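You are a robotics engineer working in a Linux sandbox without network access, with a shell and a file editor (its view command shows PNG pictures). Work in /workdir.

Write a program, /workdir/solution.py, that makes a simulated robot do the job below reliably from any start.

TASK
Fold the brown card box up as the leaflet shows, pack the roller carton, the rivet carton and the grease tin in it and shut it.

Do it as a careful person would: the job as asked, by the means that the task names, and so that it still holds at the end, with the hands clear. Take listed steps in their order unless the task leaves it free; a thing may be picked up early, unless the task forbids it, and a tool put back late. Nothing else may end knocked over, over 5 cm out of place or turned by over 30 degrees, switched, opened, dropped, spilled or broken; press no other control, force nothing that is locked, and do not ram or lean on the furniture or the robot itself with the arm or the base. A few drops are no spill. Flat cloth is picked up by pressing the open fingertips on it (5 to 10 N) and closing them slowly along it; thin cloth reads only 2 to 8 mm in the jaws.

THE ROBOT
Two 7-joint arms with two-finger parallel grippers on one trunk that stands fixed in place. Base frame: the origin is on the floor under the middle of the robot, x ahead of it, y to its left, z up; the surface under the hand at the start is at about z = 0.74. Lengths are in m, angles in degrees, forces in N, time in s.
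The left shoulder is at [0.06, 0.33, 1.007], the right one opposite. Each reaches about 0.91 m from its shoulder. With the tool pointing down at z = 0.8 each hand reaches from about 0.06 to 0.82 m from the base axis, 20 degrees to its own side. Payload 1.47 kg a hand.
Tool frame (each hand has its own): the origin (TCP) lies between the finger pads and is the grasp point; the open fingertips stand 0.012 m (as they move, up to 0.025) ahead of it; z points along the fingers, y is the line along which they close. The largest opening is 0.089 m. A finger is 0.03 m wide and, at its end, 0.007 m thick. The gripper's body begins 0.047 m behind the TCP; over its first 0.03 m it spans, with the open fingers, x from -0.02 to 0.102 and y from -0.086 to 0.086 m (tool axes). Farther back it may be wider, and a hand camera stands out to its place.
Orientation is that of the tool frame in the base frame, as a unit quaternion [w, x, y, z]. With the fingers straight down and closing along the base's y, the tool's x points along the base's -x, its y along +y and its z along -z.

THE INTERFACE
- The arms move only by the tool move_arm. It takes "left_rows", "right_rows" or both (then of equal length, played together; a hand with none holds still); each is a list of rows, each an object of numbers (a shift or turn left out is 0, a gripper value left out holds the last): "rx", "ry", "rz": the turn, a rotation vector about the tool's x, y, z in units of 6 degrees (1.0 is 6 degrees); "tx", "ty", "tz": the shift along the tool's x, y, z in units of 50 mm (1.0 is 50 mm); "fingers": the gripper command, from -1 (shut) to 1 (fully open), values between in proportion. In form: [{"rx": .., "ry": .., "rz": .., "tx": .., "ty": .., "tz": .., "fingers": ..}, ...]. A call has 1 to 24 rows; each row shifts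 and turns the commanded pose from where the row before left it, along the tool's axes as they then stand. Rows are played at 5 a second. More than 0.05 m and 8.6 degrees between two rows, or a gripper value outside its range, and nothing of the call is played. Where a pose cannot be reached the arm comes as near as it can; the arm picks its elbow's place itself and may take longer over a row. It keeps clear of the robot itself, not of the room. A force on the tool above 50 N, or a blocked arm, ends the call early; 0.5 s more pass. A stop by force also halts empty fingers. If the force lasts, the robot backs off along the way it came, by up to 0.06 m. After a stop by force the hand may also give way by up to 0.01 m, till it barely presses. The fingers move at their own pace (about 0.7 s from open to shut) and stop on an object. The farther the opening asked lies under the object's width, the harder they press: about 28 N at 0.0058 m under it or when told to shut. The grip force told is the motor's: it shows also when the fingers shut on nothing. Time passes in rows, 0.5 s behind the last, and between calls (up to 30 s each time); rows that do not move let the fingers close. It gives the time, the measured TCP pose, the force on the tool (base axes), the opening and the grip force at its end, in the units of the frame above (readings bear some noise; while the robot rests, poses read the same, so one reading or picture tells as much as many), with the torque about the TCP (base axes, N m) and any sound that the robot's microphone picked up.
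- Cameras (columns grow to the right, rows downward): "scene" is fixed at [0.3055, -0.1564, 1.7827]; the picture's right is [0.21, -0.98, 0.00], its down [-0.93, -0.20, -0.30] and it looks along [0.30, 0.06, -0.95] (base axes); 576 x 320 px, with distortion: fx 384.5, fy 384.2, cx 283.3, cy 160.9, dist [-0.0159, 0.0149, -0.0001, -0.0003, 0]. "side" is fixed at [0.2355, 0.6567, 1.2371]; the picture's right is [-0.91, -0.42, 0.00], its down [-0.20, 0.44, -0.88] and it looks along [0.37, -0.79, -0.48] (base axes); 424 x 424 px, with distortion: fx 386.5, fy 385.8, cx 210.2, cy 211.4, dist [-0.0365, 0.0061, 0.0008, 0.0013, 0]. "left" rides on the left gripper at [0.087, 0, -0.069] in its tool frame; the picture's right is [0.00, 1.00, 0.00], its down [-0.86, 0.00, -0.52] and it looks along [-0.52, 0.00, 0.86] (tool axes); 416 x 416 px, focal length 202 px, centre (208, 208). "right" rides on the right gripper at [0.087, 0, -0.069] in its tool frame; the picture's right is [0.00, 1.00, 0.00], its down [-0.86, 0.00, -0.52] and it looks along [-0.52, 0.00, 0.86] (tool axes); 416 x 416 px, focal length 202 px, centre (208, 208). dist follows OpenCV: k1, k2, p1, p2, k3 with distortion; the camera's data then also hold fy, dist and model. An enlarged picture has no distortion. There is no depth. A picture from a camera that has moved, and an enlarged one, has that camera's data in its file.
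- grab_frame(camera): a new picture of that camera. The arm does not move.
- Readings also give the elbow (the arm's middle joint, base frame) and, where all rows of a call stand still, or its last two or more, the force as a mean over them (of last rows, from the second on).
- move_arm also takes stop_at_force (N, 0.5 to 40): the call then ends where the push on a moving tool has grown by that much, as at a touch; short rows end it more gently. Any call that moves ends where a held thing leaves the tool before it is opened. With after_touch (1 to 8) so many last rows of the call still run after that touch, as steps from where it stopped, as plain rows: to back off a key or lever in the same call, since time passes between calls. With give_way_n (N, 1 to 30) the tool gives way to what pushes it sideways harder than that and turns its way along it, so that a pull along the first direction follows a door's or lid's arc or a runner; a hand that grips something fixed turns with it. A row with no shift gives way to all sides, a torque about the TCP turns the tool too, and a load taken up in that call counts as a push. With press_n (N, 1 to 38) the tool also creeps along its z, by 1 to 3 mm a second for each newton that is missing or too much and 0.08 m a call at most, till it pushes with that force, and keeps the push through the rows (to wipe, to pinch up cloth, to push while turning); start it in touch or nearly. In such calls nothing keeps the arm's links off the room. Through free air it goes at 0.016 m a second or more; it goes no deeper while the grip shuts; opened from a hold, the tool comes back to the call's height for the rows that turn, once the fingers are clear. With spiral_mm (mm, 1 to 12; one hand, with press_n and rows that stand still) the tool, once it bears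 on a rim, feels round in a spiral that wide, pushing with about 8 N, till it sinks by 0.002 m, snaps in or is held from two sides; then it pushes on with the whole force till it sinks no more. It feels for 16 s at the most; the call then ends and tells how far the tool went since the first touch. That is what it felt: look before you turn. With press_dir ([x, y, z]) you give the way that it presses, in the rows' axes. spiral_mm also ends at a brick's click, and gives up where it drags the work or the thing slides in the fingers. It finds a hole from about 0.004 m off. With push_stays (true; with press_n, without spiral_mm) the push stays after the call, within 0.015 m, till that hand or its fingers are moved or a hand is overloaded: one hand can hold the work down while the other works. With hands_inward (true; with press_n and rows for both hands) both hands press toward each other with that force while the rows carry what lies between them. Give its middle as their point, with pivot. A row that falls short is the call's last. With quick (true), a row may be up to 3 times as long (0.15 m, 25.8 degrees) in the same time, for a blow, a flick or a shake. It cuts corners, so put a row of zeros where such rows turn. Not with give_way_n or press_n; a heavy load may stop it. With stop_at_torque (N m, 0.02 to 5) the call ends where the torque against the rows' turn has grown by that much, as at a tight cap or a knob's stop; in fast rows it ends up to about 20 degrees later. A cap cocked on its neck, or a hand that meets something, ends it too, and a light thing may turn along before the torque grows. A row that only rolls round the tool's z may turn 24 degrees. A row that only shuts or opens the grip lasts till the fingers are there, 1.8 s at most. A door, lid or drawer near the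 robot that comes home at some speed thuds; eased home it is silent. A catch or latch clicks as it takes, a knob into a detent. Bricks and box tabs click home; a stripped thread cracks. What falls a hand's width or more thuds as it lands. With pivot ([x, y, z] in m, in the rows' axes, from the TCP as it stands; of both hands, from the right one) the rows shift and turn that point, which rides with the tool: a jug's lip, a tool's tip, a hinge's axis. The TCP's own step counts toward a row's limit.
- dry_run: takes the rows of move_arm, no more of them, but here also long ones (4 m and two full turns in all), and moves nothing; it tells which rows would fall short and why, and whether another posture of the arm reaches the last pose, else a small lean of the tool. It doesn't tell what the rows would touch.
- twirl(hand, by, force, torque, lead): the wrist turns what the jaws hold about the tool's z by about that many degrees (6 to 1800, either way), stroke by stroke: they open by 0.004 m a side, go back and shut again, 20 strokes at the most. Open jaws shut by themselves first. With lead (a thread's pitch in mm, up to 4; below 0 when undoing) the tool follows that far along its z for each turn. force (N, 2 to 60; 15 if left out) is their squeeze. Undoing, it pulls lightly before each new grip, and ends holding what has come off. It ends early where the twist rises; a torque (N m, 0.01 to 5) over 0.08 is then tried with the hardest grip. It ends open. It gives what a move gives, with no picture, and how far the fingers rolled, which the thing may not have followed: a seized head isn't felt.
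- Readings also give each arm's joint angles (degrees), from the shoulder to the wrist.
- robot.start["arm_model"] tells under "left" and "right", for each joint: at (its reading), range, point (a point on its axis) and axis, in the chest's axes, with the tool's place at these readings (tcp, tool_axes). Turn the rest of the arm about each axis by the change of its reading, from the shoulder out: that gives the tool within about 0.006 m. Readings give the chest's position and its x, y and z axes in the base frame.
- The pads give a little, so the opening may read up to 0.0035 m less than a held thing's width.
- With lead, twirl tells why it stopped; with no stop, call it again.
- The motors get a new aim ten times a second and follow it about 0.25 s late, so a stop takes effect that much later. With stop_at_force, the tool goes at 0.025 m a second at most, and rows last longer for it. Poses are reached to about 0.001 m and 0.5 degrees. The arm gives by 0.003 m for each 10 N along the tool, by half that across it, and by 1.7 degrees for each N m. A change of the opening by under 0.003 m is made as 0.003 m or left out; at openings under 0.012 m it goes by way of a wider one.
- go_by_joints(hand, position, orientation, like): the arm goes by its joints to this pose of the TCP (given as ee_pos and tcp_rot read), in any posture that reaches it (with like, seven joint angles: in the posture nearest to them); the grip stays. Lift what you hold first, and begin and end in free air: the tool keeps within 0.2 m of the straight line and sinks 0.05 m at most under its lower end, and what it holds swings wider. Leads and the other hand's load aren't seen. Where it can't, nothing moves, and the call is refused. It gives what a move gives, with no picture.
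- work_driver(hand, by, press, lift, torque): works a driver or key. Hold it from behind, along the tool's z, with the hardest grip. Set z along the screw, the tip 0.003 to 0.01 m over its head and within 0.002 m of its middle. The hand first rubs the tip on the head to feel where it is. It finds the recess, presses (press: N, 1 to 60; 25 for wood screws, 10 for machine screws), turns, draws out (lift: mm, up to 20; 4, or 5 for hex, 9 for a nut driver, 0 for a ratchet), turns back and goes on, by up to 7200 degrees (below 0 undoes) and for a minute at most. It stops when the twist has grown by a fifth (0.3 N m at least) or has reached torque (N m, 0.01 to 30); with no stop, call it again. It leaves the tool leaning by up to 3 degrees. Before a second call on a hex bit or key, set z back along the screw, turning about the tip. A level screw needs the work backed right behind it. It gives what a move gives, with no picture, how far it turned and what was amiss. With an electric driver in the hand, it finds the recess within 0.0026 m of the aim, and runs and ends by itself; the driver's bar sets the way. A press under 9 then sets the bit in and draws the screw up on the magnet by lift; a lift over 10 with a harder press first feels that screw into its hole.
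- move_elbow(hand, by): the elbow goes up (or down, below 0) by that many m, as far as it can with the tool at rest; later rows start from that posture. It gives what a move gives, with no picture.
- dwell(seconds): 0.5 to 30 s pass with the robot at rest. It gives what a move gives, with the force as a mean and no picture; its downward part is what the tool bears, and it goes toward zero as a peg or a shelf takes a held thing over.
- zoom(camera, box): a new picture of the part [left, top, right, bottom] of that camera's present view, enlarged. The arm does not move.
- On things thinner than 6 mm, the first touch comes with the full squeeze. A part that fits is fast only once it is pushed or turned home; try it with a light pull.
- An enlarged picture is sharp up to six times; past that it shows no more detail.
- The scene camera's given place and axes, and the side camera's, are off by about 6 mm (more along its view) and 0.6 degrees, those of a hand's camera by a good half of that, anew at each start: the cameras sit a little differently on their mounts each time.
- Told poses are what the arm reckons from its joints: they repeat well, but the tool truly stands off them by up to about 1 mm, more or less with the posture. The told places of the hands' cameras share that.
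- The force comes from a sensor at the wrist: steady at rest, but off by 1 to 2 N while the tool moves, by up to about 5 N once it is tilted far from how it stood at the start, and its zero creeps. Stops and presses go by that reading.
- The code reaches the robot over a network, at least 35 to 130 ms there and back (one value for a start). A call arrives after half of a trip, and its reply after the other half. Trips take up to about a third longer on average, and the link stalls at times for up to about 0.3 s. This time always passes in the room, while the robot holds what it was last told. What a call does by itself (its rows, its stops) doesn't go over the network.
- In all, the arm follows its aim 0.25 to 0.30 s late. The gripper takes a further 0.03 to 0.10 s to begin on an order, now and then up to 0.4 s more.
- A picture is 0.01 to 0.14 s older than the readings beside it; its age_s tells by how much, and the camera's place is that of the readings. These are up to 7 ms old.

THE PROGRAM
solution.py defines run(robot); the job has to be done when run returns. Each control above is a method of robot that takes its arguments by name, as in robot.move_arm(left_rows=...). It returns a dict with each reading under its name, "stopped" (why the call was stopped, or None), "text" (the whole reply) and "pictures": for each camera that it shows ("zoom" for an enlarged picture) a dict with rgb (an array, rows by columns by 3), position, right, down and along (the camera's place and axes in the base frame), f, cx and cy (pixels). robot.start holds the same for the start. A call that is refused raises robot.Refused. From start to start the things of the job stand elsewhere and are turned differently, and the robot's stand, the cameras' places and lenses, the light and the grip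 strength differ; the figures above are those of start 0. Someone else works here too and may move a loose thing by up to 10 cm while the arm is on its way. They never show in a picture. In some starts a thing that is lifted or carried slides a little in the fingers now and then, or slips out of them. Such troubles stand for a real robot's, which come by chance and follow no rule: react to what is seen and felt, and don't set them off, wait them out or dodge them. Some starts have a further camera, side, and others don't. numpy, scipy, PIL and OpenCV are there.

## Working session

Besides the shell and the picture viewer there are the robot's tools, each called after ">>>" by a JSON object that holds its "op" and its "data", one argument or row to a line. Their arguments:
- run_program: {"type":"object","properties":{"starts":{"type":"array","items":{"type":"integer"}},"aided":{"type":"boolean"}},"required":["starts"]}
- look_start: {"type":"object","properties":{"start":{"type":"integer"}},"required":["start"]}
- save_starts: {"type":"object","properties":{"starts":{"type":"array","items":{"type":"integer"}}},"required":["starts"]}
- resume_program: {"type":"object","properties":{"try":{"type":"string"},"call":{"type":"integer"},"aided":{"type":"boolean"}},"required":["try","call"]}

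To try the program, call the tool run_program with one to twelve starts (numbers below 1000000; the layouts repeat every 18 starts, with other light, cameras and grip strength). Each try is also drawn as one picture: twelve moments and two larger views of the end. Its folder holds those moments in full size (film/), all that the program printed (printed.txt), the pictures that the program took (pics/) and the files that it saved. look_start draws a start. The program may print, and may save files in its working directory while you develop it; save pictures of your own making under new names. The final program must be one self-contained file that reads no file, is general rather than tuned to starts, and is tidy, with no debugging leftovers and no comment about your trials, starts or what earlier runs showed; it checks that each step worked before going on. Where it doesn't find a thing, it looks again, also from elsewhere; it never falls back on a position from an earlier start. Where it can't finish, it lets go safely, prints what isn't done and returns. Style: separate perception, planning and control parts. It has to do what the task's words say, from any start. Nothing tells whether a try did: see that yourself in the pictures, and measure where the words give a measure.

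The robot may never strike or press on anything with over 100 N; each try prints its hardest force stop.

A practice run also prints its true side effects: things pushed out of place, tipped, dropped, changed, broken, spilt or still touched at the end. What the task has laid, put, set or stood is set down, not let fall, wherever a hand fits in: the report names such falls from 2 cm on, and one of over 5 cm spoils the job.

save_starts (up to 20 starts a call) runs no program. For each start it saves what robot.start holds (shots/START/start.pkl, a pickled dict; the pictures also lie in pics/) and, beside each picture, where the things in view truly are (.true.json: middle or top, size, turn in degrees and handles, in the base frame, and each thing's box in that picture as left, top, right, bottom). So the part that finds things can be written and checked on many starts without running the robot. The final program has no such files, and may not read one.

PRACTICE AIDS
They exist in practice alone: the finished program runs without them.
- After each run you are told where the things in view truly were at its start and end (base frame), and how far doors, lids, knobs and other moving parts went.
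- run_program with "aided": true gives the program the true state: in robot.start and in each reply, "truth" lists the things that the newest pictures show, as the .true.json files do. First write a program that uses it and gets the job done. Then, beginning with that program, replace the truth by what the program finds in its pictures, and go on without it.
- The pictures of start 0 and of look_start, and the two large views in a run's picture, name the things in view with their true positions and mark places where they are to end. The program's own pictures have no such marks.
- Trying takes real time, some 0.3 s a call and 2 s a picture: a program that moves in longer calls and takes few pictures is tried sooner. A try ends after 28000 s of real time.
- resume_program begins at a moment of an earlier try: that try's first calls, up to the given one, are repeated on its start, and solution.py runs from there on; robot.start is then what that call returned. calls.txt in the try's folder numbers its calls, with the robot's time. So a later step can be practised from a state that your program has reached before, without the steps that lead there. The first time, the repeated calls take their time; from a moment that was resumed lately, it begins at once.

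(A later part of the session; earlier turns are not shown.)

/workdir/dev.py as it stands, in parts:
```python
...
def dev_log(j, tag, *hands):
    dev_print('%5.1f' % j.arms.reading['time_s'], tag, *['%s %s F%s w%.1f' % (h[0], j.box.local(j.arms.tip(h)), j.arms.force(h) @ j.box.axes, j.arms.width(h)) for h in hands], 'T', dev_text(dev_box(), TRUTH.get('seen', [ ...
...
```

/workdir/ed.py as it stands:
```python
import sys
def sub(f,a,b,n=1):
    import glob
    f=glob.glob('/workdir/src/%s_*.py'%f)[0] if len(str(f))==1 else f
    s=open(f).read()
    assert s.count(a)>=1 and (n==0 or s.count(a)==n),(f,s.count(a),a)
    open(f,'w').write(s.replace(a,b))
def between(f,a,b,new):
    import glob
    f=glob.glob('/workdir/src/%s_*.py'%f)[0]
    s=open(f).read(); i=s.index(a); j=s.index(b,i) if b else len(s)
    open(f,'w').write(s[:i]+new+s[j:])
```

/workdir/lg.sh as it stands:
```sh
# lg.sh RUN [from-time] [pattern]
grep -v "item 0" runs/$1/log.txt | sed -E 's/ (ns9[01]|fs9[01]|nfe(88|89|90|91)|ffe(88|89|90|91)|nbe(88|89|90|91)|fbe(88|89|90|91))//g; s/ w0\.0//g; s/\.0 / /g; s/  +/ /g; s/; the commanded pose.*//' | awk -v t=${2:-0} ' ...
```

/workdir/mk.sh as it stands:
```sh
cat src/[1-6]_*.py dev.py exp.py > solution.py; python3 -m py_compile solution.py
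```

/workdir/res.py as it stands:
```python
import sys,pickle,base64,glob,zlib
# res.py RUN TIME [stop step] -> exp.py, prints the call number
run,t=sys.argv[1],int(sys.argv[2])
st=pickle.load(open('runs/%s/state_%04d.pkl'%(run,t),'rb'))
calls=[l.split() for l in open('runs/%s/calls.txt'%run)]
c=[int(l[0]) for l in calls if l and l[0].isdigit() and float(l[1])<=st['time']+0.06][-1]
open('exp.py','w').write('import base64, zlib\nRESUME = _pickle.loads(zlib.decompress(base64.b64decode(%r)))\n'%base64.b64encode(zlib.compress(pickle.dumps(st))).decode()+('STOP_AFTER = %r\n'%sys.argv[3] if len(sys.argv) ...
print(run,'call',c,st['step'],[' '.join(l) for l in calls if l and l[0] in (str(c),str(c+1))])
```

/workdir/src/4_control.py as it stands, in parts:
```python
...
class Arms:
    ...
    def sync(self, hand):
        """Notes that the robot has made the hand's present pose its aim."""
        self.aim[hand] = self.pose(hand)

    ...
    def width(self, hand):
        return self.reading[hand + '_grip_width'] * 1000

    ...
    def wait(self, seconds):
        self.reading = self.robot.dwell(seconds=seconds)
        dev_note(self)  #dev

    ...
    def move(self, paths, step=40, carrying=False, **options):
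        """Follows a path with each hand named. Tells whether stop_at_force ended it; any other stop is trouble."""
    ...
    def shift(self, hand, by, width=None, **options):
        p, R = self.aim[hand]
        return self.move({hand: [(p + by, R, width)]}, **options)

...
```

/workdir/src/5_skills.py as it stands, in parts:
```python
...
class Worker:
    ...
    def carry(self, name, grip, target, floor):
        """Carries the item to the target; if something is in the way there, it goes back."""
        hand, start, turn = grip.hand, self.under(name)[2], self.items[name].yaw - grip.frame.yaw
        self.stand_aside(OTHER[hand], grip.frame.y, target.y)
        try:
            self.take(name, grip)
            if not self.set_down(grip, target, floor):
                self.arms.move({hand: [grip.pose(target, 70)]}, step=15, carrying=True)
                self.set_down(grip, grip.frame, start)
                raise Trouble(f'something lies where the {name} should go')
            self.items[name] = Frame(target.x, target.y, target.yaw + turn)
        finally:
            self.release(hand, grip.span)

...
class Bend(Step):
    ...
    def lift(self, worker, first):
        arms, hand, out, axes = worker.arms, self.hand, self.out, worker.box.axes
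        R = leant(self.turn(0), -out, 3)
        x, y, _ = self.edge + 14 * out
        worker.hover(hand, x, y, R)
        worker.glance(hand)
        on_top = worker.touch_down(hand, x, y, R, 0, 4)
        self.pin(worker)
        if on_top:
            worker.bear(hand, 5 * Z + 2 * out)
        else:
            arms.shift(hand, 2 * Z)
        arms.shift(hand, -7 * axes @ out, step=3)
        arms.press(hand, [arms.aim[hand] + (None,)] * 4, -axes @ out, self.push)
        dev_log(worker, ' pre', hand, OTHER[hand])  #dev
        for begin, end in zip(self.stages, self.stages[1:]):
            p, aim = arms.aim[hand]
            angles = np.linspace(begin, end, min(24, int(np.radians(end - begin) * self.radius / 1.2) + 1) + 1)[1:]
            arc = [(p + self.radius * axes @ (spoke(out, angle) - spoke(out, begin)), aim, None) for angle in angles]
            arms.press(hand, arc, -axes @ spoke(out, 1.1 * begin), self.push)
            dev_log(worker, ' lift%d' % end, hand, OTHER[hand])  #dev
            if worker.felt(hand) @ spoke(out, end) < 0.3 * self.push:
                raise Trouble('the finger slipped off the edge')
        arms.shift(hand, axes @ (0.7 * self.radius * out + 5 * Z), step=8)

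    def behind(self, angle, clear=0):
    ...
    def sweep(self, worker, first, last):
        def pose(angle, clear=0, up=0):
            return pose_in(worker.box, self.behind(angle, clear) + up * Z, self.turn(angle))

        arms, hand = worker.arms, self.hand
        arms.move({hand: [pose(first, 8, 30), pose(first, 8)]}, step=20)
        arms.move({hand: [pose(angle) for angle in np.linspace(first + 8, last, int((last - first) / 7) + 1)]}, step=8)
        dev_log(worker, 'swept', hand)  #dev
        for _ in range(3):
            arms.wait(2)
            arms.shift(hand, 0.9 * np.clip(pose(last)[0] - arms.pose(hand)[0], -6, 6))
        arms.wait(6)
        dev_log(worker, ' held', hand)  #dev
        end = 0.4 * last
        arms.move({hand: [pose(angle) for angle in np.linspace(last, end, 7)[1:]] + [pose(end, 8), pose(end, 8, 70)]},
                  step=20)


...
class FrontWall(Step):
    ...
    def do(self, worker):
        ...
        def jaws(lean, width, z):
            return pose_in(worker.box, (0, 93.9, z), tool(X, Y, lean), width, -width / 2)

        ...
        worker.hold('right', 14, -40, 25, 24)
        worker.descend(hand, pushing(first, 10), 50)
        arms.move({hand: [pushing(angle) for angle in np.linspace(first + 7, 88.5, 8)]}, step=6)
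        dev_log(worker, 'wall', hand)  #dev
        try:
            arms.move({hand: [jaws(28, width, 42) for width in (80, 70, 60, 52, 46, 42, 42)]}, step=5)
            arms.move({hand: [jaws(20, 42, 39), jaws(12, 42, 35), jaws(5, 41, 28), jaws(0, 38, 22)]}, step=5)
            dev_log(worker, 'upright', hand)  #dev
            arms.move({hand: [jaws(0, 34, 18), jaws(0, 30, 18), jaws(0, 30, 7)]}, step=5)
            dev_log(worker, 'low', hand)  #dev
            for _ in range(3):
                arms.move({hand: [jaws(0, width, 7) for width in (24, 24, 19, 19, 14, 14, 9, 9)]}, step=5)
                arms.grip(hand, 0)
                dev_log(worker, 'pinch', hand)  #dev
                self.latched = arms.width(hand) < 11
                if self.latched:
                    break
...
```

```bash
cd /workdir; sh lg.sh 046_start0 | sed -E 's/ (wt8[456]|iw9[3456]|fw(89|90))//g'
```

```text
497.7 ==== roll the front wall
place 51 None None []
 touch right True z 3.7 want 3
513.1 hold r [ 14.3 -41.1 8.3] F[-2.7 -0.3 24.4] T 525 -20 y2 fw23 wt80
520.8 wall l [-0.3 55.6 64.7] F[-1.4 2.8 0.4] w88.7 T 525 -20 y2 fw85 wt80
525.7 upright l [ 1.4 74.5 27.4] F[-1.2 3.3 6. ] w37.6 T 525 -20 y2 fw88 wt98 iw36
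 >> 528.1 stopped in row 5 (left hand): the held thing left the tool
529 low l [ 0.1 77.8 8.4] F[-1.1 -0.4 3. ] w29.2 T 526 -20 y2 wt98 iw58
532.1 pinch l [ 0.5 88. 7.8] F[ 0.2 -2.9 0.9] w24.8 T 525 -12 y2 wt93 iw69
 >> 543.7 None heard: click, click
547 pinch l [ 0.2 88.6 6.7] F[-0.4 0.4 1.6] w9.2 T 527 -19 y2
558.2 WATCH 1 526.3 -18.1 y1.8 [320. 0.] E -0.7 0.9 y-0.2 
558.2 ==== fold the far wing
place 24 None None []
 glance [121. 26.] [59. 80.] E -4 5.1 y1.7 
 touch right True z -0.1 want 0
 touch left True z 4.2 want 3
577.2 hold l [ -13.5 -243.8 9. ] F[-9.6 2.1 27.5] T 527 -19 y2
581 pre r [ 132.1 -249.7 3.4] F[14.8 1.3 -0.1] l [ -13.4 -243.9 9. ] F[-9.7 1.8 27.5] T 527 -19 y2
584.2 lift20 r [ 128.7 -249.9 18.5] F[13.6 1. -0.1] l [ -13.4 -243.9 9. ] F[-9.4 1.7 27.5] T 527 -19 y2 fwg21
587.3 lift38 r [ 118.6 -250.1 32.7] F[12.6 0.4 4.6] l [ -13.4 -243.9 9. ] F[-9.4 1.4 27.2] T 527 -19 y2 fwg44
589.5 lift50 r [ 110. -250.2 39.6] F[11.1 0.6 9.3] l [ -13.4 -243.8 8.9] F[-9.1 1. 26.9] T 527 -19 y2 fwg59
 >> 592.5 stopped in row 3 (right hand): the force on the tool passed its limit at 50 N (the readings are from after the stop)
TROUBLE the arm was stopped (stopped in row 3 (right hand): the force on the tool passed its limit at 50 N (the readings are from after the stop)
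601.1 WATCH 2 527.3 -18 y1.7 fs92 fwg22 [337. 0.] E 0.3 1 y-0.3 
601.1 ==== fold the far wing
place 24 None None []
 touch left True z 4.1 want 3
616.3 hold l [ -15.6 -244.7 9. ] F[-9.4 1.6 27. ] T 528 -20 y2 fwg20
624.4 swept r [ 59.7 -250.3 19. ] F[ 1.4 -0.6 4. ] T 528 -20 y2 fwg156
641.4 held r [ 58.8 -250.2 14.4] F[ 0.2 -1. 3.4] T 528 -20 y2 fwg166
653.2 WATCH 3 527.6 -17.4 y1.7 fwg100 [296. 0.] E -0.4 0.6 y-0.3 iw+2
653.2 ==== fold the near wing
place 2 None None []
 touch right False z -3.1 want 0
 touch left True z 4 want 3
673.2 hold l [ 14.9 -243.8 8.8] F[ 4.1 3.5 26.1] T 528 -19 y2 fwg100
676.7 pre r [-132.2 -248.7 1. ] F[-13.4 0. 6.1] l [ 15. -243.8 8.8] F[ 4.6 2.9 25.6] T 528 -19 y2 fwg100
680 lift20 r [-129.8 -249.2 12.3] F[-14.3 -1.1 -1. ] l [ 15.7 -243.9 9.1] F[ 5.5 1.9 25.3] T 528 -19 y2 nw14 fwg100
683 lift38 r [-121.8 -249.4 27.1] F[-14.6 -0.9 4.4] l [ 16.6 -243.8 8.9] F[ 7.1 1.1 24.3] T 529 -19 y2 nw36 fwg100
685.3 lift50 r [-111.6 -249.3 36.8] F[-11.4 -1.2 7.1] l [ 16.6 -243.8 8.9] F[ 7.2 1.3 24.2] T 529 -19 y2 nw54 fwg100
693.4 swept r [ -53.4 -249. 16.2] F[-3.6 0.3 3. ] T 530 -19 y2 nw163 fwg100
710.4 held r [ -57.7 -250.3 15.2] F[ 0.5 -0.1 4. ] T 530 -19 y2 nw162 fwg100
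723.4 WATCH 4 528.1 -17.2 y2.1 nw98 fwg100 [282. 0.] E 0.1 0.8 y0.1 iw+2
723.4 ==== fold the flap
place 23 None None []
 touch right True z -0.4 want 0
 touch left True z 3.8 want 3
745.9 hold l [ 1.2 -200. 7. ] F[-1.3 9.3 25.9] T 528 -18 y2 nw97 fwg100
749.5 pre r [ -0.6 -368.4 -0.1] F[ 1. -13.8 3.5] l [ 1.3 -200.1 7. ] F[-1.2 9. 25.8] T 528 -18 y2 nw97 fwg100
752.9 lift20 r [ -0.7 -365.9 14. ] F[ 2.9 -14.8 1.3] l [ 1.3 -200.1 7. ] F[-1.4 9.3 25.8] T 528 -18 y2 flap19 nw97 fwg100
756 lift38 r [ -0.5 -357.4 28.2] F[ -0.2 -13.4 6.5] l [ 1.2 -200. 7. ] F[-1.3 9.4 25.7] T 528 -18 y2 flap40 nw97 fwg100
758.2 lift50 r [ -0.5 -348.8 36. ] F[ -2.3 -11. 9.7] l [ 1.3 -200. 7. ] F[-1. 8.8 25.6] T 528 -18 y2 flap56 nw97 fwg100
 >> 764.1 stopped in row 13 (right hand): the force on the tool passed its limit at 56 N (the readings are from after the stop)
TROUBLE the arm was stopped (stopped in row 13 (right hand): the force on the tool passed its limit at 56 N (the readings are from after the stop)
773.7 WATCH 5 528.7 -9.8 y2.2 flap32 nw98 fwg100 [277. 0.] E -0.3 1.2 y0.2 iw+2 flap+2
773.7 ==== fold the flap
place 28 None None []
 touch left True z 3.8 want 3
790.4 hold l [ -0.8 -201.2 7. ] F[-2. 8.9 27. ] T 529 -11 y2 flap30 nw97 fwg100
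796.7 swept r [ -0.9 -306.4 25.8] F[-0.4 -2.6 0.5] T 529 -11 y2 flap130 nw97 fwg100
813.7 held r [ -0.4 -305.6 25. ] F[ 1.1 -1.5 1.2] T 529 -11 y2 flap131 nw97 fwg100
827.4 WATCH 6 528.7 -10.7 y2.1 fw88 flap79 nw97 fwg100 [268. 0.] E -0.3 0.3 y0.1 iw+2
827.4 ==== pack the roller carton
place 55 None None []
grip roller carton left [ 0. 50. 92.7]
840.8 grip l [-38. 266.1 4.1] F[-0. -0.5 0.1] w50 T 529 -11 y2 flap78 nw97 fwg99
853.1 down l [ -0.4 -45.4 7.1] F[ 0.2 -0.7 -0.5] w50 T 529 -11 y2
862.4 WATCH 7 529.1 -10.7 y2.1 fs92 flap79 nw97 fwg100 [370. 1.] E 0.1 0.3 y0.1 iw+2
862.4 ==== pack the rivet carton
place 55 None None []
grip rivet carton left [-8. 40. 26.5]
874.9 grip l [249.5 166.6 7.6] F[-0.3 0.2 0.2] w39.9 T 529 -11 y2 flap78 nw97 fwg99
887.5 down l [-36.4 32.7 10.7] F[ 0.1 -0.4 -0.1] w39.9 T 529 -11 y2 flap78
895 WATCH 8 528.9 -10.5 y2.1 flap78 nw98 fwg100 [364. 2.] E -0.1 0.5 y0.1 iw+2
895 ==== pack the grease tin
place 55 None None []
grip grease tin right [ 0. 50. 29.]
908.6 grip r [ 147.2 -460. 3.8] F[-0.1 0.1 0. ] w49.1 T 529 -11 y2 flap78 nw97 fwg99
924.2 down r [42.1 28.3 6.9] F[-0.1 -0.1 0.3] w49.1 T 529 -11 y2
932.3 WATCH 9 528.9 -10.7 y2.1 flap79 nw98 fwg100 [354. 1.] E -0.1 0.3 y0.1 iw+2
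932.3 ==== crease the back wall
place 10 None None []
 touch left True z 20.9 want 20
950.2 hold l [-37.2 34.4 25.7] F[-1.8 -0.5 9.7] T 529 -11 y2 flap78 fwg99
956 grip r [ 0.5 -321.3 19. ] F[-0.7 -1.6 -0.3] w3.2 T 529 -11 y2 flap78 nw97 fwg99
961.5 swung r [ -0.2 -210.1 200.8] F[ 0.6 -0.1 -2.8] w3.2 T 529 -12 y2 lid11 flap67 nw97 fwg99
982 WATCH 10 529.2 -10.2 y2.2 bw16 flap79 nw98 fwg101 [248. 0.] E 0.2 0.8 y0.2 iw+2 flap+3
982 ==== shut the lid
place 10 None None []
 touch left True z 21.2 want 20
994.2 hold l [-36.4 33. 25.8] F[-0.1 -0.2 8.7] T 529 -11 y2 flap76
1004.6 lid112 l [-36.4 33. 25.8] F[-0.1 -0.4 8.6] r [ -0.5 -52.8 184. ] F[-0.5 -1.1 0.7] T 529 -11 y2 lid22 flap76 nw97 fwg99
1018.2 lid159 l [ -0.6 107. 39.3] F[-0.2 0.6 -0.3] r [-0.6 1. 94. ] F[-0.9 -0.4 1.3] T 529 -11 y2 lid68 flap76 nw97 fwg99
1023.9 lid169 l [-0.7 89.5 63.5] F[-0.2 2.4 -0.2] r [-0.5 30.6 81.5] F[ 0.1 -2. 2.8] T 530 -11 y2 lid78 flap110 nw97 fwg99
1029.2 lid181 l [ -0.5 182.5 113.8] F[-0.1 0. 0.2] r [-0.6 33.7 57.7] F[ 0.4 -0.2 1.5] T 530 -11 y2 lid90 flap90 nw97 fwg99
1050.7 WATCH 11 529.6 -9.8 y2.2 ns92 fs92 bw87 lid92 flap88 nw98 fwg101 [243. 0.] E -0.4 1.2 y0.2 ns+2 iw+3
```

View /workdir/runs/046_start0/film.png

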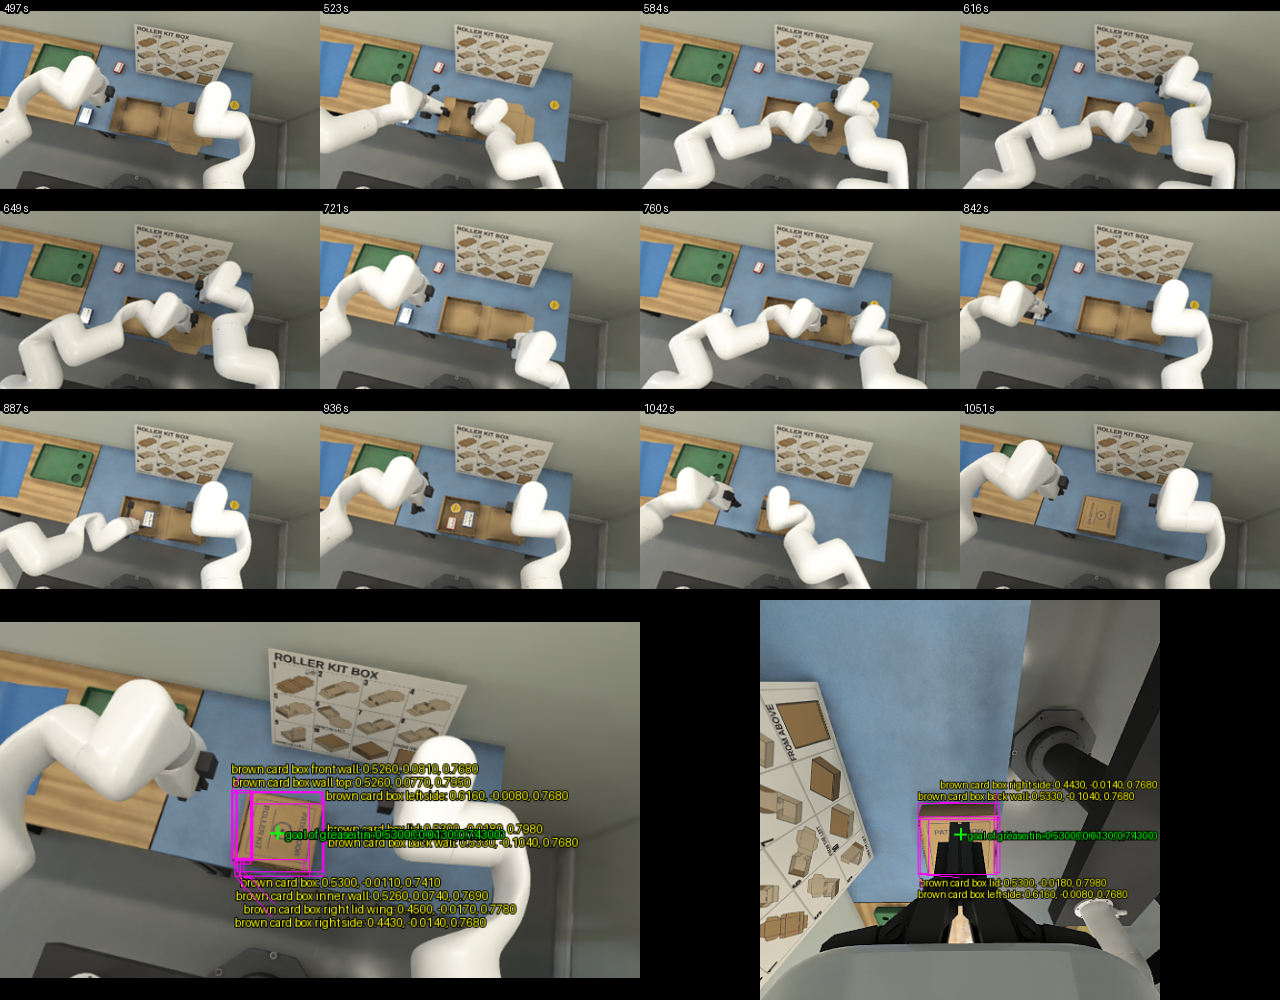

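```bash
cd /workdir; python3 - <<'EOF'
from ed import *
sub(5,'''        arms.shift(hand, axes @ (0.7 * self.radius * out + 5 * Z), step=8)
''','''        arms.shift(hand, axes @ (0.7 * self.radius * out + 12 * Z), step=8)
        arms.wait(0.5)
        arms.sync(hand)
''')
between(5,"            for _ in range(3):\n                arms.move({hand: [jaws(0, width, 7)","        finally:",'''            for attempt in range(12):
                if attempt % 3 == 2:
                    arms.move({hand: [jaws(0, 30, 6)] * 2})
                arms.move({hand: [jaws(0, max(9, arms.width(hand) - 9), 6)[:2] + (0,)] * 5})
                dev_log(worker, 'pinch %.1f' % arms.reading['left_gripper_force'], hand)  #dev
                self.latched = arms.width(hand) < 11
                if self.latched:
                    break
                arms.wait(4)
''')
sub(5,"jaws(0, 30, 18), jaws(0, 30, 7)]","jaws(0, 30, 18), jaws(0, 30, 6)]")
sub(4,'''        """Notes that the robot has made the hand's present pose its aim."""''','''        """Takes the hand's present pose as its aim: true after a stop, and at rest in free air."""''')
EOF
echo "" > exp.py; sh mk.sh
```

```text
(no output)
```

>>> {"op": "run_program", "data": {
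  "starts": [13,11,15],
  "aided": true
}}

```text
start 13: the program ran to its end; ended at 1053 s after 560 calls; force stops 0; side effects: none; picture: runs/047_start13/film.png
truly, at the start (base frame, m): brown card box middle [0.482, -0.109, 0.741], turned 175.0 degrees; roller carton middle [0.381, 0.119, 0.75], turned -74.0 degrees; brown card box inside top [0.481, -0.11, 0.743], turned 175.0 degrees; rivet carton middle [0.635, 0.121, 0.748], turned 140.0 degrees; grease tin middle [0.401, -0.562, 0.748], turned 168.0 degrees; brown card box lid middle [0.461, -0.339, 0.741], turned to 0.0 degrees (shut 90.0, open 0.0); brown card box lid flap middle [0.451, -0.447, 0.741], turned to 0.0 degrees (shut 90.0, open 0.0); brown card box right lid wing middle [0.358, -0.333, 0.741], turned to 0.0 degrees (shut 90.0, open 0.0); brown card box right front ear middle [0.38, 0.019, 0.741], turned to -0.0 degrees (shut 90.0, open 0.0); brown card box left lid wing middle [0.563, -0.352, 0.741], turned to 0.0 degrees (shut 90.0, open 0.0); brown card box inner wall middle [0.498, 0.068, 0.741], turned to -0.0 degrees (shut 90.0, open 0.0); brown card box wall top middle [0.495, 0.039, 0.741], turned to -0.0 degrees (shut 90.0, open 0.0); brown card box back wall middle [0.471, -0.226, 0.741], turned to -0.0 degrees (shut 90.0, open 0.0); brown card box front wall middle [0.492, 0.009, 0.741], turned to -0.0 degrees (shut 90.0, open 0.0); brown card box right back ear middle [0.358, -0.215, 0.741], turned to 0.0 degrees (shut 90.0, open 0.0); brown card box left back ear middle [0.583, -0.236, 0.741], turned to 0.0 degrees (shut 90.0, open 0.0)
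truly, at the end (base frame, m): brown card box middle [0.492, -0.01, 0.741], turned -179.0 degrees; roller carton middle [0.491, -0.055, 0.753], turned 0.0 degrees; brown card box inside top [0.492, -0.012, 0.743], turned -179.0 degrees; rivet carton middle [0.456, 0.023, 0.751], turned -180.0 degrees; grease tin middle [0.535, 0.017, 0.751], turned 169.0 degrees; brown card box wall top middle [0.491, 0.078, 0.795], turned to 83.5 degrees (shut 90.0, open 0.0); brown card box lid flap middle [0.491, 0.07, 0.776], turned to 88.3 degrees (shut 90.0, open 0.0); brown card box front wall middle [0.491, 0.081, 0.768], turned to 89.5 degrees (shut 90.0, open 0.0); brown card box inner wall middle [0.491, 0.074, 0.769], turned to 95.6 degrees (shut 90.0, open 0.0); brown card box lid middle [0.492, -0.018, 0.796], turned to 91.3 degrees (shut 90.0, open 0.0); brown card box left front ear middle [0.548, 0.079, 0.768], turned to 89.6 degrees (shut 90.0, open 0.0); brown card box right front ear middle [0.433, 0.077, 0.768], turned to 89.6 degrees (shut 90.0, open 0.0); brown card box left lid wing middle [0.571, -0.013, 0.776], turned to 99.2 degrees (shut 90.0, open 0.0); brown card box right lid wing middle [0.413, -0.015, 0.776], turned to 98.0 degrees (shut 90.0, open 0.0); leaflet middle [0.734, -0.175, 0.887], turned -90.0 degrees; brown card box left side middle [0.578, -0.009, 0.768], turned to 89.8 degrees (shut 90.0, open 0.0)
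truly, parts that move: brown card box lid turns from 90 (shut) to 0 (open) degrees: 0 at the start, -0.9 to 91.3 on the way, 91.3 at the end; brown card box lid flap turns from 90 (shut) to 0 (open) degrees: 0 at the start, 0 to 131.8 on the way, 88.3 at the end; brown card box right lid wing turns from 90 (shut) to 0 (open) degrees: 0 at the start, 0 to 163.5 on the way, 98 at the end; brown card box right front ear turns from 90 (shut) to 0 (open) degrees: -0 at the start, -31.7 to 150.4 on the way, 89.6 at the end; brown card box left lid wing turns from 90 (shut) to 0 (open) degrees: 0 at the start, 0 to 165.6 on the way, 99.2 at the end; brown card box inner wall turns from 90 (shut) to 0 (open) degrees: -0 at the start, -1.1 to 105.9 on the way, 95.6 at the end; brown card box wall top turns from 90 (shut) to 0 (open) degrees: -0 at the start, -0 to 152.6 on the way, 83.5 at the end; brown card box back wall turns from 90 (shut) to 0 (open) degrees: -0 at the start, -0.1 to 16.7 on the way, 16.7 at the end
The box is folded, packed and shut.

start 11: the program ran to its end; ended at 1103 s after 590 calls; force stops 1, the hardest at 50 N; side effects: none; picture: runs/047_start11/film.png
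truly, at the start (base frame, m): brown card box middle [0.639, -0.128, 0.741], turned -177.0 degrees; roller carton middle [0.747, 0.167, 0.75], turned -139.0 degrees; brown card box inside top [0.639, -0.129, 0.743], turned -177.0 degrees; rivet carton middle [0.563, 0.147, 0.748], turned -126.0 degrees; grease tin middle [0.581, -0.559, 0.748], turned 15.0 degrees; brown card box right back ear middle [0.531, -0.251, 0.741], turned to 0.0 degrees (shut 90.0, open 0.0); brown card box right lid wing middle [0.547, -0.367, 0.741], turned to 0.0 degrees (shut 90.0, open 0.0); brown card box back wall middle [0.644, -0.246, 0.741], turned to -0.0 degrees (shut 90.0, open 0.0); brown card box lid middle [0.65, -0.359, 0.741], turned to 0.0 degrees (shut 90.0, open 0.0); brown card box right front ear middle [0.52, -0.016, 0.741], turned to -0.0 degrees (shut 90.0, open 0.0); brown card box right side middle [0.526, -0.133, 0.741], turned to 0.0 degrees (shut 90.0, open 0.0); brown card box lid flap middle [0.655, -0.467, 0.741], turned to 0.0 degrees (shut 90.0, open 0.0); brown card box inner wall middle [0.63, 0.05, 0.741], turned to -0.0 degrees (shut 90.0, open 0.0); brown card box wall top middle [0.632, 0.02, 0.741], turned to -0.0 degrees (shut 90.0, open 0.0); brown card box left lid wing middle [0.753, -0.357, 0.741], turned to 0.0 degrees (shut 90.0, open 0.0); brown card box front wall middle [0.633, -0.01, 0.741], turned to -0.0 degrees (shut 90.0, open 0.0)
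truly, at the end (base frame, m): brown card box middle [0.574, 0.029, 0.741], turned -180.0 degrees; roller carton middle [0.573, -0.016, 0.753], turned 180.0 degrees; brown card box inside top [0.574, 0.027, 0.743], turned -180.0 degrees; rivet carton middle [0.538, 0.059, 0.751], turned 180.0 degrees; grease tin middle [0.616, 0.057, 0.751], turned 15.0 degrees; brown card box wall top middle [0.574, 0.117, 0.795], turned to 86.3 degrees (shut 90.0, open 0.0); brown card box lid flap middle [0.574, 0.109, 0.777], turned to 88.7 degrees (shut 90.0, open 0.0); brown card box front wall middle [0.574, 0.12, 0.768], turned to 89.5 degrees (shut 90.0, open 0.0); brown card box inner wall middle [0.574, 0.113, 0.769], turned to 92.9 degrees (shut 90.0, open 0.0); brown card box lid middle [0.574, 0.021, 0.797], turned to 90.8 degrees (shut 90.0, open 0.0); brown card box right front ear middle [0.516, 0.117, 0.768], turned to 89.6 degrees (shut 90.0, open 0.0); brown card box left front ear middle [0.631, 0.117, 0.768], turned to 89.6 degrees (shut 90.0, open 0.0); brown card box right lid wing middle [0.495, 0.025, 0.776], turned to 97.6 degrees (shut 90.0, open 0.0); brown card box left lid wing middle [0.652, 0.025, 0.777], turned to 99.0 degrees (shut 90.0, open 0.0); brown card box back wall middle [0.574, -0.064, 0.768], turned to 87.5 degrees (shut 90.0, open 0.0); brown card box right side middle [0.487, 0.028, 0.768], turned to 89.3 degrees (shut 90.0, open 0.0)
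truly, parts that move: brown card box right back ear turns from 90 (shut) to 0 (open) degrees: 0 at the start, -32.6 to 152 on the way, 89 at the end; brown card box right lid wing turns from 90 (shut) to 0 (open) degrees: 0 at the start, -1 to 165.5 on the way, 97.6 at the end; brown card box back wall turns from 90 (shut) to 0 (open) degrees: -0 at the start, -0.1 to 87.5 on the way, 87.5 at the end; brown card box lid turns from 90 (shut) to 0 (open) degrees: 0 at the start, -0.8 to 90.9 on the way, 90.8 at the end; brown card box right front ear turns from 90 (shut) to 0 (open) degrees: -0 at the start, -32.7 to 154.1 on the way, 89.6 at the end; brown card box right side turns from 90 (shut) to 0 (open) degrees: 0 at the start, -4.2 to 147.9 on the way, 89.3 at the end; brown card box lid flap turns from 90 (shut) to 0 (open) degrees: 0 at the start, 0 to 132 on the way, 88.7 at the end; brown card box inner wall turns from 90 (shut) to 0 (open) degrees: -0 at the start, -1 to 107.1 on the way, 92.9 at the end
fold the far side: the rivet carton is gone
fold the near wing: the arm was stopped (stopped in row 18 (right hand): the force on the tool passed its limit at 50 N (the readings are from after the stop); the commanded pose is now the measured one)
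pack the rivet carton: it slipped out of the fingers
The box is folded, packed and shut.

start 15: the program ran to its end; ended at 1215 s after 655 calls; force stops 0; side effects: none; picture: runs/047_start15/film.png
truly, at the start (base frame, m): brown card box middle [0.542, 0.094, 0.741], turned 171.0 degrees; roller carton middle [0.755, 0.258, 0.75], turned 66.0 degrees; brown card box inside top [0.542, 0.092, 0.743], turned 171.0 degrees; rivet carton middle [0.467, 0.348, 0.748], turned 129.0 degrees; grease tin middle [0.502, -0.332, 0.748], turned -179.0 degrees; brown card box right lid wing middle [0.406, -0.123, 0.741], turned to 0.0 degrees (shut 90.0, open 0.0); brown card box lid middle [0.508, -0.135, 0.741], turned to 0.0 degrees (shut 90.0, open 0.0); brown card box right back ear middle [0.413, -0.006, 0.741], turned to 0.0 degrees (shut 90.0, open 0.0); brown card box back wall middle [0.525, -0.023, 0.741], turned to -0.0 degrees (shut 90.0, open 0.0); brown card box lid flap middle [0.492, -0.242, 0.741], turned to 0.0 degrees (shut 90.0, open 0.0); brown card box left lid wing middle [0.609, -0.154, 0.741], turned to 0.0 degrees (shut 90.0, open 0.0); brown card box left back ear middle [0.636, -0.039, 0.741], turned to 0.0 degrees (shut 90.0, open 0.0); brown card box right side middle [0.43, 0.111, 0.741], turned to 0.0 degrees (shut 90.0, open 0.0); leaflet middle [0.784, -0.025, 0.887], turned -90.0 degrees; brown card box left side middle [0.654, 0.077, 0.741], turned to 0.0 degrees (shut 90.0, open 0.0); brown card box right front ear middle [0.448, 0.227, 0.741], turned to -0.0 degrees (shut 90.0, open 0.0)
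truly, at the end (base frame, m): brown card box middle [0.482, 0.08, 0.741], turned -180.0 degrees; roller carton middle [0.483, 0.034, 0.753], turned 0.0 degrees; brown card box inside top [0.482, 0.079, 0.743], turned -180.0 degrees; rivet carton middle [0.444, 0.105, 0.751], turned -180.0 degrees; grease tin middle [0.526, 0.107, 0.751], turned 136.0 degrees; brown card box wall top middle [0.482, 0.169, 0.795], turned to 85.0 degrees (shut 90.0, open 0.0); brown card box lid flap middle [0.482, 0.161, 0.774], turned to 87.9 degrees (shut 90.0, open 0.0); brown card box front wall middle [0.482, 0.172, 0.768], turned to 89.5 degrees (shut 90.0, open 0.0); brown card box inner wall middle [0.482, 0.165, 0.769], turned to 94.2 degrees (shut 90.0, open 0.0); brown card box lid middle [0.482, 0.073, 0.795], turned to 91.7 degrees (shut 90.0, open 0.0); brown card box left front ear middle [0.539, 0.169, 0.768], turned to 89.6 degrees (shut 90.0, open 0.0); brown card box right front ear middle [0.424, 0.168, 0.768], turned to 89.6 degrees (shut 90.0, open 0.0); leaflet middle [0.71, -0.169, 0.887], turned -67.0 degrees; brown card box left lid wing middle [0.561, 0.077, 0.775], turned to 99.6 degrees (shut 90.0, open 0.0); brown card box right lid wing middle [0.403, 0.076, 0.775], turned to 98.1 degrees (shut 90.0, open 0.0); brown card box back wall middle [0.483, -0.012, 0.768], turned to 87.6 degrees (shut 90.0, open 0.0)
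truly, parts that move: brown card box right lid wing turns from 90 (shut) to 0 (open) degrees: 0 at the start, -0.3 to 163.9 on the way, 98.1 at the end; brown card box lid turns from 90 (shut) to 0 (open) degrees: 0 at the start, -3.4 to 91.7 on the way, 91.7 at the end; brown card box right back ear turns from 90 (shut) to 0 (open) degrees: 0 at the start, -27.9 to 153.2 on the way, 90 at the end; brown card box back wall turns from 90 (shut) to 0 (open) degrees: -0 at the start, -0.1 to 87.6 on the way, 87.6 at the end; brown card box lid flap turns from 90 (shut) to 0 (open) degrees: 0 at the start, 0 to 130.7 on the way, 87.9 at the end; brown card box left lid wing turns from 90 (shut) to 0 (open) degrees: 0 at the start, 0 to 166.6 on the way, 99.6 at the end; brown card box left back ear turns from 90 (shut) to 0 (open) degrees: 0 at the start, -45.4 to 150.4 on the way, 87.6 at the end; brown card box right side turns from 90 (shut) to 0 (open) degrees: 0 at the start, -0.1 to 146.6 on the way, 89.4 at the end
pack the roller carton: something lies where the roller carton should go
pack the roller carton: it had to be looked for
The box is folded, packed and shut.
```

```bash
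cd /workdir; for s in 13 11 15; do echo "#### $s"; sh lg.sh 047_start$s 0 "survey|table|WATCH|TROUBLE|aside|>>|pinch|glance|travel|dragged|place.*\[.+\] \[|^grip| down " | sed -E 's/ (wt8[3456]|iw9[3456]|fw(89|90)|nw9[789]|fwg(99|10[01])|flap7[6-9])//g; s/\[array.*//; s/\[[0-9, -]{30,}\]//' | cut -c1-130; done
```

```text
#### 13
survey E -0.5 1.4 y-0.2 
table 323.45795094567495 -595.5629346316091 248.43706536839096 669.457950945675
place -19 [433.5 -19.6]  ['roller carton']
aside roller carton left [-74. 50. 13.3]
 59.7 down l [153.6 325.9 3.7] F[ 0.5 0.1 -0.4] w50.1 T 482 -109 y-5 
 68.7 WATCH 1 481.6 -107.5 y-5.2 [426. 0.] E -0.4 1.5 y-0.2 
place -19 [433.5 -19.6]  []
 92.7 dragged l [-65.5 114.1 5.4] F[ 1.7 -2.4 8.5] r [ -43.8 -104.7 5.4] F[ 1. -3.3 9.3] T 451 -32 y-2 
 97.9 WATCH 2 450.5 -30.4 y-2.4 [416. 1.] E -0.5 0.6 y-0.4 
169.8 WATCH 3 450.3 -30 y-2.6 fs89 ffe-20 fbe-19 [436. 2.] E -0.7 1 y0.4 
240.6 WATCH 4 451.5 -30.7 y-1.8 ns89 fs89 nfe-15 ffe-19 nbe-14 fbe-19 [425. 2.] E 0.5 1.3 y0.2 
place 50 [429.5 -1.6]  []
262.8 dragged l [-28.5 56. 5.4] F[ 1.2 -1.5 8.2] r [ -20.6 -165.1 5.2] F[ 2.6 -4. 7.7] T 435 -3 y-1 ns88 fs89 nfe-15 nbe-15 fbe-19
268.1 WATCH 5 434 -1.8 y-0.7 ns89 fs89 nfe-15 ffe-19 nbe-14 fbe-19 [418. 5.] E 0 1.2 y0.3 
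330.7 WATCH 6 434.2 -2.1 y-0.7 ns86 fs86 nbe-14 fbe-19 [418. 4.] E 0.2 0.9 y0.3 nfe+2 ffe+3
408.4 WATCH 7 434.3 -1.9 y-0.8 [380. 3.] E 0.3 1.1 y0.2 nfe+2 ffe+4
484.1 WATCH 8 433.8 -1.4 y-0.7 ns89 ffe92 wt93 [358. 3.] E -0.2 0.6 y0.3 nfe+2 ffe+4
532.7 WATCH 9 433.7 -1.4 y-0.8 ns89 ffe92 fw22 wt81 [379. 3.] E -0.3 0.6 y0.2 nfe+3 ffe+4
 >> 565.7 stopped in row 5 (left hand): the held thing left the tool
568.2 pinch 27.5 l [ 0.4 84.2 6.4] F[0.3 2.3 5.3] w20.4 T 434 0 y-1 wt80 iw87
574.4 pinch 28 l [ 0.5 88.8 6.3] F[-1.3 -1. 2.5] w9.3 T 433 -1 y-1 wt75 iw105
 >> 575.6 None heard: click, click
585.7 WATCH 10 433.3 0.5 y-1.1 ffe92 [327. 2.] E 0.3 0.5 y-0.1 ffe+2
654.3 WATCH 11 434 0.5 y-1.1 ffe92 [312. 1.] E -0 0.5 y-0.1 ffe+2
place -26 [489.5 -7.6] [20, 60, 110, 116, 98, 71, 71] []
677.7 dragged l [70.8 12.7 5.1] F[-4.5 1.4 12. ] r [ 74.6 -210.4 5.1] F[-4.8 -0.5 13. ] T 492 -9 y0
683.6 WATCH 12 492 -8.5 y0.4 ffe92 [304. 0.] E 0 0.5 y0.4 ffe+2
755.3 WATCH 13 490.8 -8.4 y0.8 ffe92 [287. 0.] E -0.2 0.6 y-0.2 ffe+2
826.9 WATCH 14 490.9 -9.6 y0.9 ffe92 fw88 [275. 0.] E -0.1 0.4 y-0.1 ffe+2
grip roller carton left [ 0. 50. 13.4]
853.3 down l [ -0.8 -45.1 6.9] F[ 0.5 -0.5 -0.3] w50.1 T 491 -10 y1
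863.4 WATCH 15 491.2 -9.7 y0.8 ffe92 [323. 1.] E 0.2 0.3 y-0.2 ffe+2
grip rivet carton left [-40. 40. 3.3]
887.1 down l [-36.8 32.4 7. ] F[-0.1 0.1 -0.1] w39.9 T 491 -10 y1
894.9 WATCH 16 491.2 -9.8 y0.8 ffe92 [324. 2.] E 0.2 0.2 y-0.2 ffe+2
grip grease tin right [ 0. 50. 64.]
 travel right [-34. -2. 0. 138. -0. 45. -34.] got [-21. -2. -13. 137. -1. 45. -34.]
924.8 down r [44.6 27.9 6.7] F[0.3 0.4 0.1] w49.5 T 491 -10 y1
933.4 WATCH 17 491.4 -9.9 y0.8 ffe92 [332. 2.] E 0.4 0.1 y-0.2 ffe+2
984 WATCH 18 491.9 -9.6 y0.9 ffe92 bw16 [261. 0.] E -0.1 0.4 y-0.1 ffe+2 flap+3
1053 WATCH 19 492 -9.3 y0.8 ffe92 bw87 lid92 flap88 [249. 0.] E 0 0.7 y-0.2 ffe+2 bw+70
#### 11
survey E 0.2 1.1 y-0.2 
table 469.23996036919004 -594.94747092332 249.05252907668006 823.23996036919
place -50 [535.2 -6.9]  ['rivet carton']
aside rivet carton left [54. 40. 25.8]
TROUBLE the rivet carton is gone
 51.7 WATCH 1 639.4 -126.9 y2.8 [416. 0.] E 0.4 1.1 y-0.2 
place -50 [535.2 -6.9]  []
 75.9 dragged l [-67.9 105.8 6. ] F[ 1.8 -2.5 8.2] r [ -74.8 -114.4 5.2] F[ 2.5 -2.7 7.6] T 594 -71 y2 
 81.9 WATCH 2 593.7 -69.5 y1.6 [406. 3.] E 0.7 0.5 y0.6 
place -16 [535.2 -6.9]  ['rivet carton']
aside rivet carton left [40. 40. 1.]
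106.1 down l [ 73.6 282.2 4.1] F[-0.2 -0.4 0.4] w40 T 593 -70 y1 
114.6 WATCH 3 593.9 -69.4 y1.6 [413. 2.] E 0.9 0.6 y0.6 
place -17 [531.2 -12.9]  []
140.9 dragged l [-76.7 94.1 5.3] F[ 2.1 -2.2 9. ] r [ -86. -125.9 5.6] F[ 1.5 -2.4 6.5] T 543 -20 y0 
146.7 WATCH 4 542.8 -18.4 y0.2 [406. 2.] E -0.2 0.6 y0.2 
215.8 WATCH 5 542.3 -18.1 y-0.4 fs88 ffe-13 fbe-13 [408. 4.] E 0.3 0.9 y-0.4 
 travel right [ 37. -1. -0. 136. 15. 42. 117.] got [ 23. -1. 14. 136. 15. 42. 116.]
286.4 WATCH 6 544 -18.4 y0.2 ns89 fs88 nfe-16 ffe-13 nbe-15 fbe-13 [395. 6.] E -0 0.6 y0.2 
351.5 WATCH 7 543.8 -18.1 y0.2 ns85 fs85 nbe-15 fbe-13 [414. 2.] E -0.2 0.9 y0.2 ffe+2
432 WATCH 8 544.1 -18.2 y0.2 ns89 fs89 [375. 2.] E 0.1 0.8 y0.2 ffe+2
509.8 WATCH 9 543.6 -17.6 y0.3 ns89 fs88 wt93 [356. 2.] E -0.4 0.4 y0.3 ffe+2
560.9 WATCH 10 543.2 -18 y0.3 ns89 fs88 fw22 wt82 [376. 2.] E 0.2 1 y0.3 ffe+3
 >> 592.9 stopped in row 5 (left hand): the held thing left the tool
595.9 pinch 23.3 l [ 1. 83.5 7.8] F[-1.1 0.1 5. ] w22.4 T 543 -17 y0 iw79
602.1 pinch 22.5 l [ 1.5 88.2 8.1] F[-0.1 -1.1 3.8] w9.1 T 544 -18 y0 ns89 fs89 wt73 iw107
 >> 603.1 None heard: click, click
613.9 WATCH 11 543.8 -17.1 y0.5 [317. 1.] E -0.2 0.9 y0.5 
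 glance [117. 24.] [116. 24.] E -0.8 0.9 y0.6 
686.2 WATCH 12 544.4 -16.6 y0.4 [298. 0.] E 0.4 0.4 y0.4 iw+2
place -6 [571.2 35.1] [9, 29, 52, 52, 7, 7, 7] []
 >> 709.1 stopped in row 18 (right hand): the force on the tool passed its limit at 50 N (the readings are from after the stop)
TROUBLE the arm was stopped (stopped in row 18 (right hand): the force on the tool passed its limit at 50 N (the readings are from
715.9 WATCH 13 573.5 31.1 y-0 [317. 2.] E -0.5 1.1 y-0 iw+2
787.2 WATCH 14 573.1 30.9 y0.2 [280. 4.] E 0.1 0.9 y0.2 iw+2
859.1 WATCH 15 573.2 30.3 y0.1 ns89 [269. 2.] E 0.2 0.3 y0.1 iw+2
grip roller carton left [42. 50. 12.6]
882.9 down l [ -0.9 -44.8 11.6] F[ 0.6 -0.6 -0.3] w49.9 T 573 30 y0 ns89 fs89
892.6 WATCH 16 573.3 29.6 y0.1 ns89 [343. 4.] E 0.3 -0.4 y0.1 iw+2
grip rivet carton left [ 2. 40. 21.]
 >> 906.8 stopped in row 5 (left hand): the held thing left the tool
TROUBLE it slipped out of the fingers
914 WATCH 17 573.2 29.6 y0.1 ns89 [338. 3.] E 0.2 -0.4 y0.1 iw+2
grip rivet carton left [ 2. 40. 21.4]
938 down l [-36. 30.6 7.3] F[ 0.3 -0.2 0.6] w40 T 573 30 y0 ns89 fs89
946.4 WATCH 18 573.2 29.7 y0.1 ns89 [338. 3.] E 0.2 -0.3 y0.1 iw+2
grip grease tin right [ 0. 50. 65.]
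977.2 down r [41.9 28. 6.4] F[-0.4 -0.3 0.4] w49.6 T 573 30 y0 ns89 fs89
985 WATCH 19 573.4 29.6 y0 ns89 [339. 2.] E 0.4 -0.4 y0 iw+3
1034.7 WATCH 20 573.4 29.9 y0.1 fs89 bw16 [255. 2.] E 0.4 -0.1 y0.1 iw+3 flap+4
1102.8 WATCH 21 574.7 29.5 y0.2 fw91 bw88 lid92 flap88 [250. 0.] E 0.7 0.5 y0.2 iw+3
#### 15
survey E -0.2 -0.7 y0.6 
table 371.8398204114392 -450.7009116997311 397.2990883002689 721.8398204114392
place -24 [477.8 95.3]  ['rivet carton']
aside rivet carton left [-50. 40. 33.6]
 62.2 down l [-67.6 258.8 3.6] F[0.1 0.1 0.3] w40 T 542 94 y-9 
 70.4 WATCH 1 541.8 93.2 y-8.4 [410. 0.] E -0.2 -0.8 y0.6 
place -24 [477.8 95.3]  []
 92.2 dragged l [-82.9 12.1 5.4] F[ 2.4 1.6 10.7] r [ -42.1 -207. 5.2] F[ 3. -0.4 7.6] T 495 96 y-5 
 97.1 WATCH 2 493.5 96.1 y-4.4 [407. 1.] E -0.5 0.1 y-0.4 
164.1 WATCH 3 493.3 96 y-4.8 ffe-20 fbe-20 [419. 2.] E -0.7 -1 y0.2 
 travel right [ 22. -1. -0. 115. 0. 66. 112.] got [ 35. -1. -13. 115. -0. 66. 112.]
231.5 WATCH 4 495.1 97.2 y-4.1 ns88 nfe-13 ffe-20 nbe-12 fbe-20 [419. 0.] E 0.1 -0.8 y-0.1 
294.8 WATCH 5 495.1 97 y-4.1 ns86 fs86 nbe-13 fbe-20 [414. 0.] E 0.1 -1 y-0.1 
373.4 WATCH 6 495.3 97.1 y-4.1 ns89 [384. 0.] E -0.7 -0.9 y-0.1 
447.6 WATCH 7 495.1 98 y-4.1 ns88 wt94 [361. 0.] E 0.1 -1 y-0.1 
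495.7 WATCH 8 494.5 97.3 y-4 ns88 fw24 [385. 0.] E -0.5 -0.7 y-0 
 >> 527.5 stopped in row 5 (left hand): the held thing left the tool
530.8 pinch 24.6 l [ 0.9 83.6 7.2] F[ 0.5 -0.2 2.9] w25.2 T 495 100 y-4 wt93 iw68
536.9 pinch 24.2 l [ 1.7 86.5 7.3] F[ 0.4 -1.4 1.6] w20.8 T 495 101 y-4 wt82 iw84
544.1 pinch 27.9 l [ 0.7 83.4 5.9] F[ 0.3 -0.7 -0.3] w9.2 T 495 92 y-4 ns89 wt72 iw108
 >> 545.1 None heard: click, click
555.9 WATCH 9 494.3 91.6 y-3.7 [315. 0.] E -0.7 -0.4 y0.3 
624.3 WATCH 10 494.9 91.9 y-3.8 fwg102 [303. 0.] E -0.1 -0.1 y0.2 
691.6 WATCH 11 493.7 91.6 y-3 fwg103 [288. 0.] E 0.7 -0.4 y0 fwg+3
761.2 WATCH 12 493.7 90.9 y-3.2 ns89 fwg103 [269. 0.] E -0.3 -1.1 y-0.2 fwg+3
grip roller carton left [68. 50. -3.1]
780.9 down l [ -1.4 -44.5 60.6] F[-0.1 -0.1 -1.7] w49.9 T 405 76 y-24 ns89
792.9 down l [250.1 181.5 6.4] F[-0.4 -0. -0.2] w49.9 T 405 76 y-24
TROUBLE something lies where the roller carton should go
803.4 WATCH 13 404.7 74.4 y-24.4 fw88 flap80 nw101 [200. 10.] E -0.3 -1.6 y-0.4 flap+3 nw+3
place -116 [473.8 83.3] [52, 52, 51, 7, 7] []
832.7 dragged l [37.3 45.7 5. ] F[-2.9 -2.2 10. ] r [ 107.8 -163.7 5.2] F[-6.3 -2.5 14.3] T 444 83 y-10 ns89
837.9 WATCH 14 443.6 81.3 y-10.3 fw88 [289. 1.] E -0.4 -1.7 y-0.3 
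place -22 [473.8 83.3] [52, 52, 51, 7, 7] []
859.8 dragged l [32.4 29. 5. ] F[-3.2 -1.1 11.3] r [ 81.9 -187. 5.4] F[-5.7 -2.4 11.4] T 472 85 y-3 ns89
864.9 WATCH 15 471.8 83.4 y-2.8 ns89 [255. 8.] E -0.2 -1.6 y0.2 
 travel right [ 6. 0. 0. 113. 0. 67. 6.] got [ 33. 0. -27. 113. -0. 67. 6.]
TROUBLE it had to be looked for
903.2 WATCH 16 471.6 83.5 y-2.8 fw88 [339. 5.] E -0.4 -1.5 y0.2 
grip roller carton left [66. 50. -0.8]
926.7 down l [ -1.6 -44.2 9.6] F[-0.3 -0.2 -1.6] w49.9 T 472 85 y-3 ns89
934 WATCH 17 471.6 83.2 y-2.8 fw88 [323. 6.] E -0.4 -1.8 y0.2 
grip rivet carton left [ 0. 40. 104.2]
957.3 down l [-36.9 31.6 6.8] F[ 0.2 -0.2 0.5] w40 T 472 85 y-3 ns89
965.1 WATCH 18 471.6 83.4 y-2.8 fw88 [339. 5.] E -0.4 -1.6 y0.2 
grip grease tin right [45. 50. 16.2]
 travel right [ -0. 3. 0. 131. 0. 46. -45.] got [ 13. 3. -13. 131. 1. 46. -46.]
994.1 down r [39.4 27.9 6.8] F[0.8 0.3 0.4] w49.2 T 472 85 y-3 ns89
1001.8 WATCH 19 471.8 83.5 y-2.8 ns89 [333. 2.] E -0.2 -1.5 y0.2 
1051.8 WATCH 20 471 83.5 y-2.9 fw88 bw17 nw101 [234. 16.] E -1 -1.5 y0.1 flap+2 nw+3
place -0 [489.8 83.3] [23] []
1069.2 dragged l [22.1 21.8 12.1] F[-3.1 0.3 9.2] r [ 34.2 -200. 5.2] F[-5. -0.9 10.1] T 482 85 y0 ns89
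1074.3 WATCH 21 481.2 83.5 y0 fw88 [264. 2.] E -0.8 -1.5 y0 
1144.6 WATCH 22 482 81.5 y0.2 bw7 lid-7 flap80 [308. 0.] E 0 -1.5 y0.2 bw+3 lid-5 flap+3
 travel right [ -4. 1. 0. 133. 32. 52. 65.] got [ 8. 0. -12. 134. 32. 52. 65.]
1215.1 WATCH 23 481.9 79.7 y0.5 bw87 lid92 flap88 [237. 0.] E -0.1 -0.3 y0.5 ns+2
```

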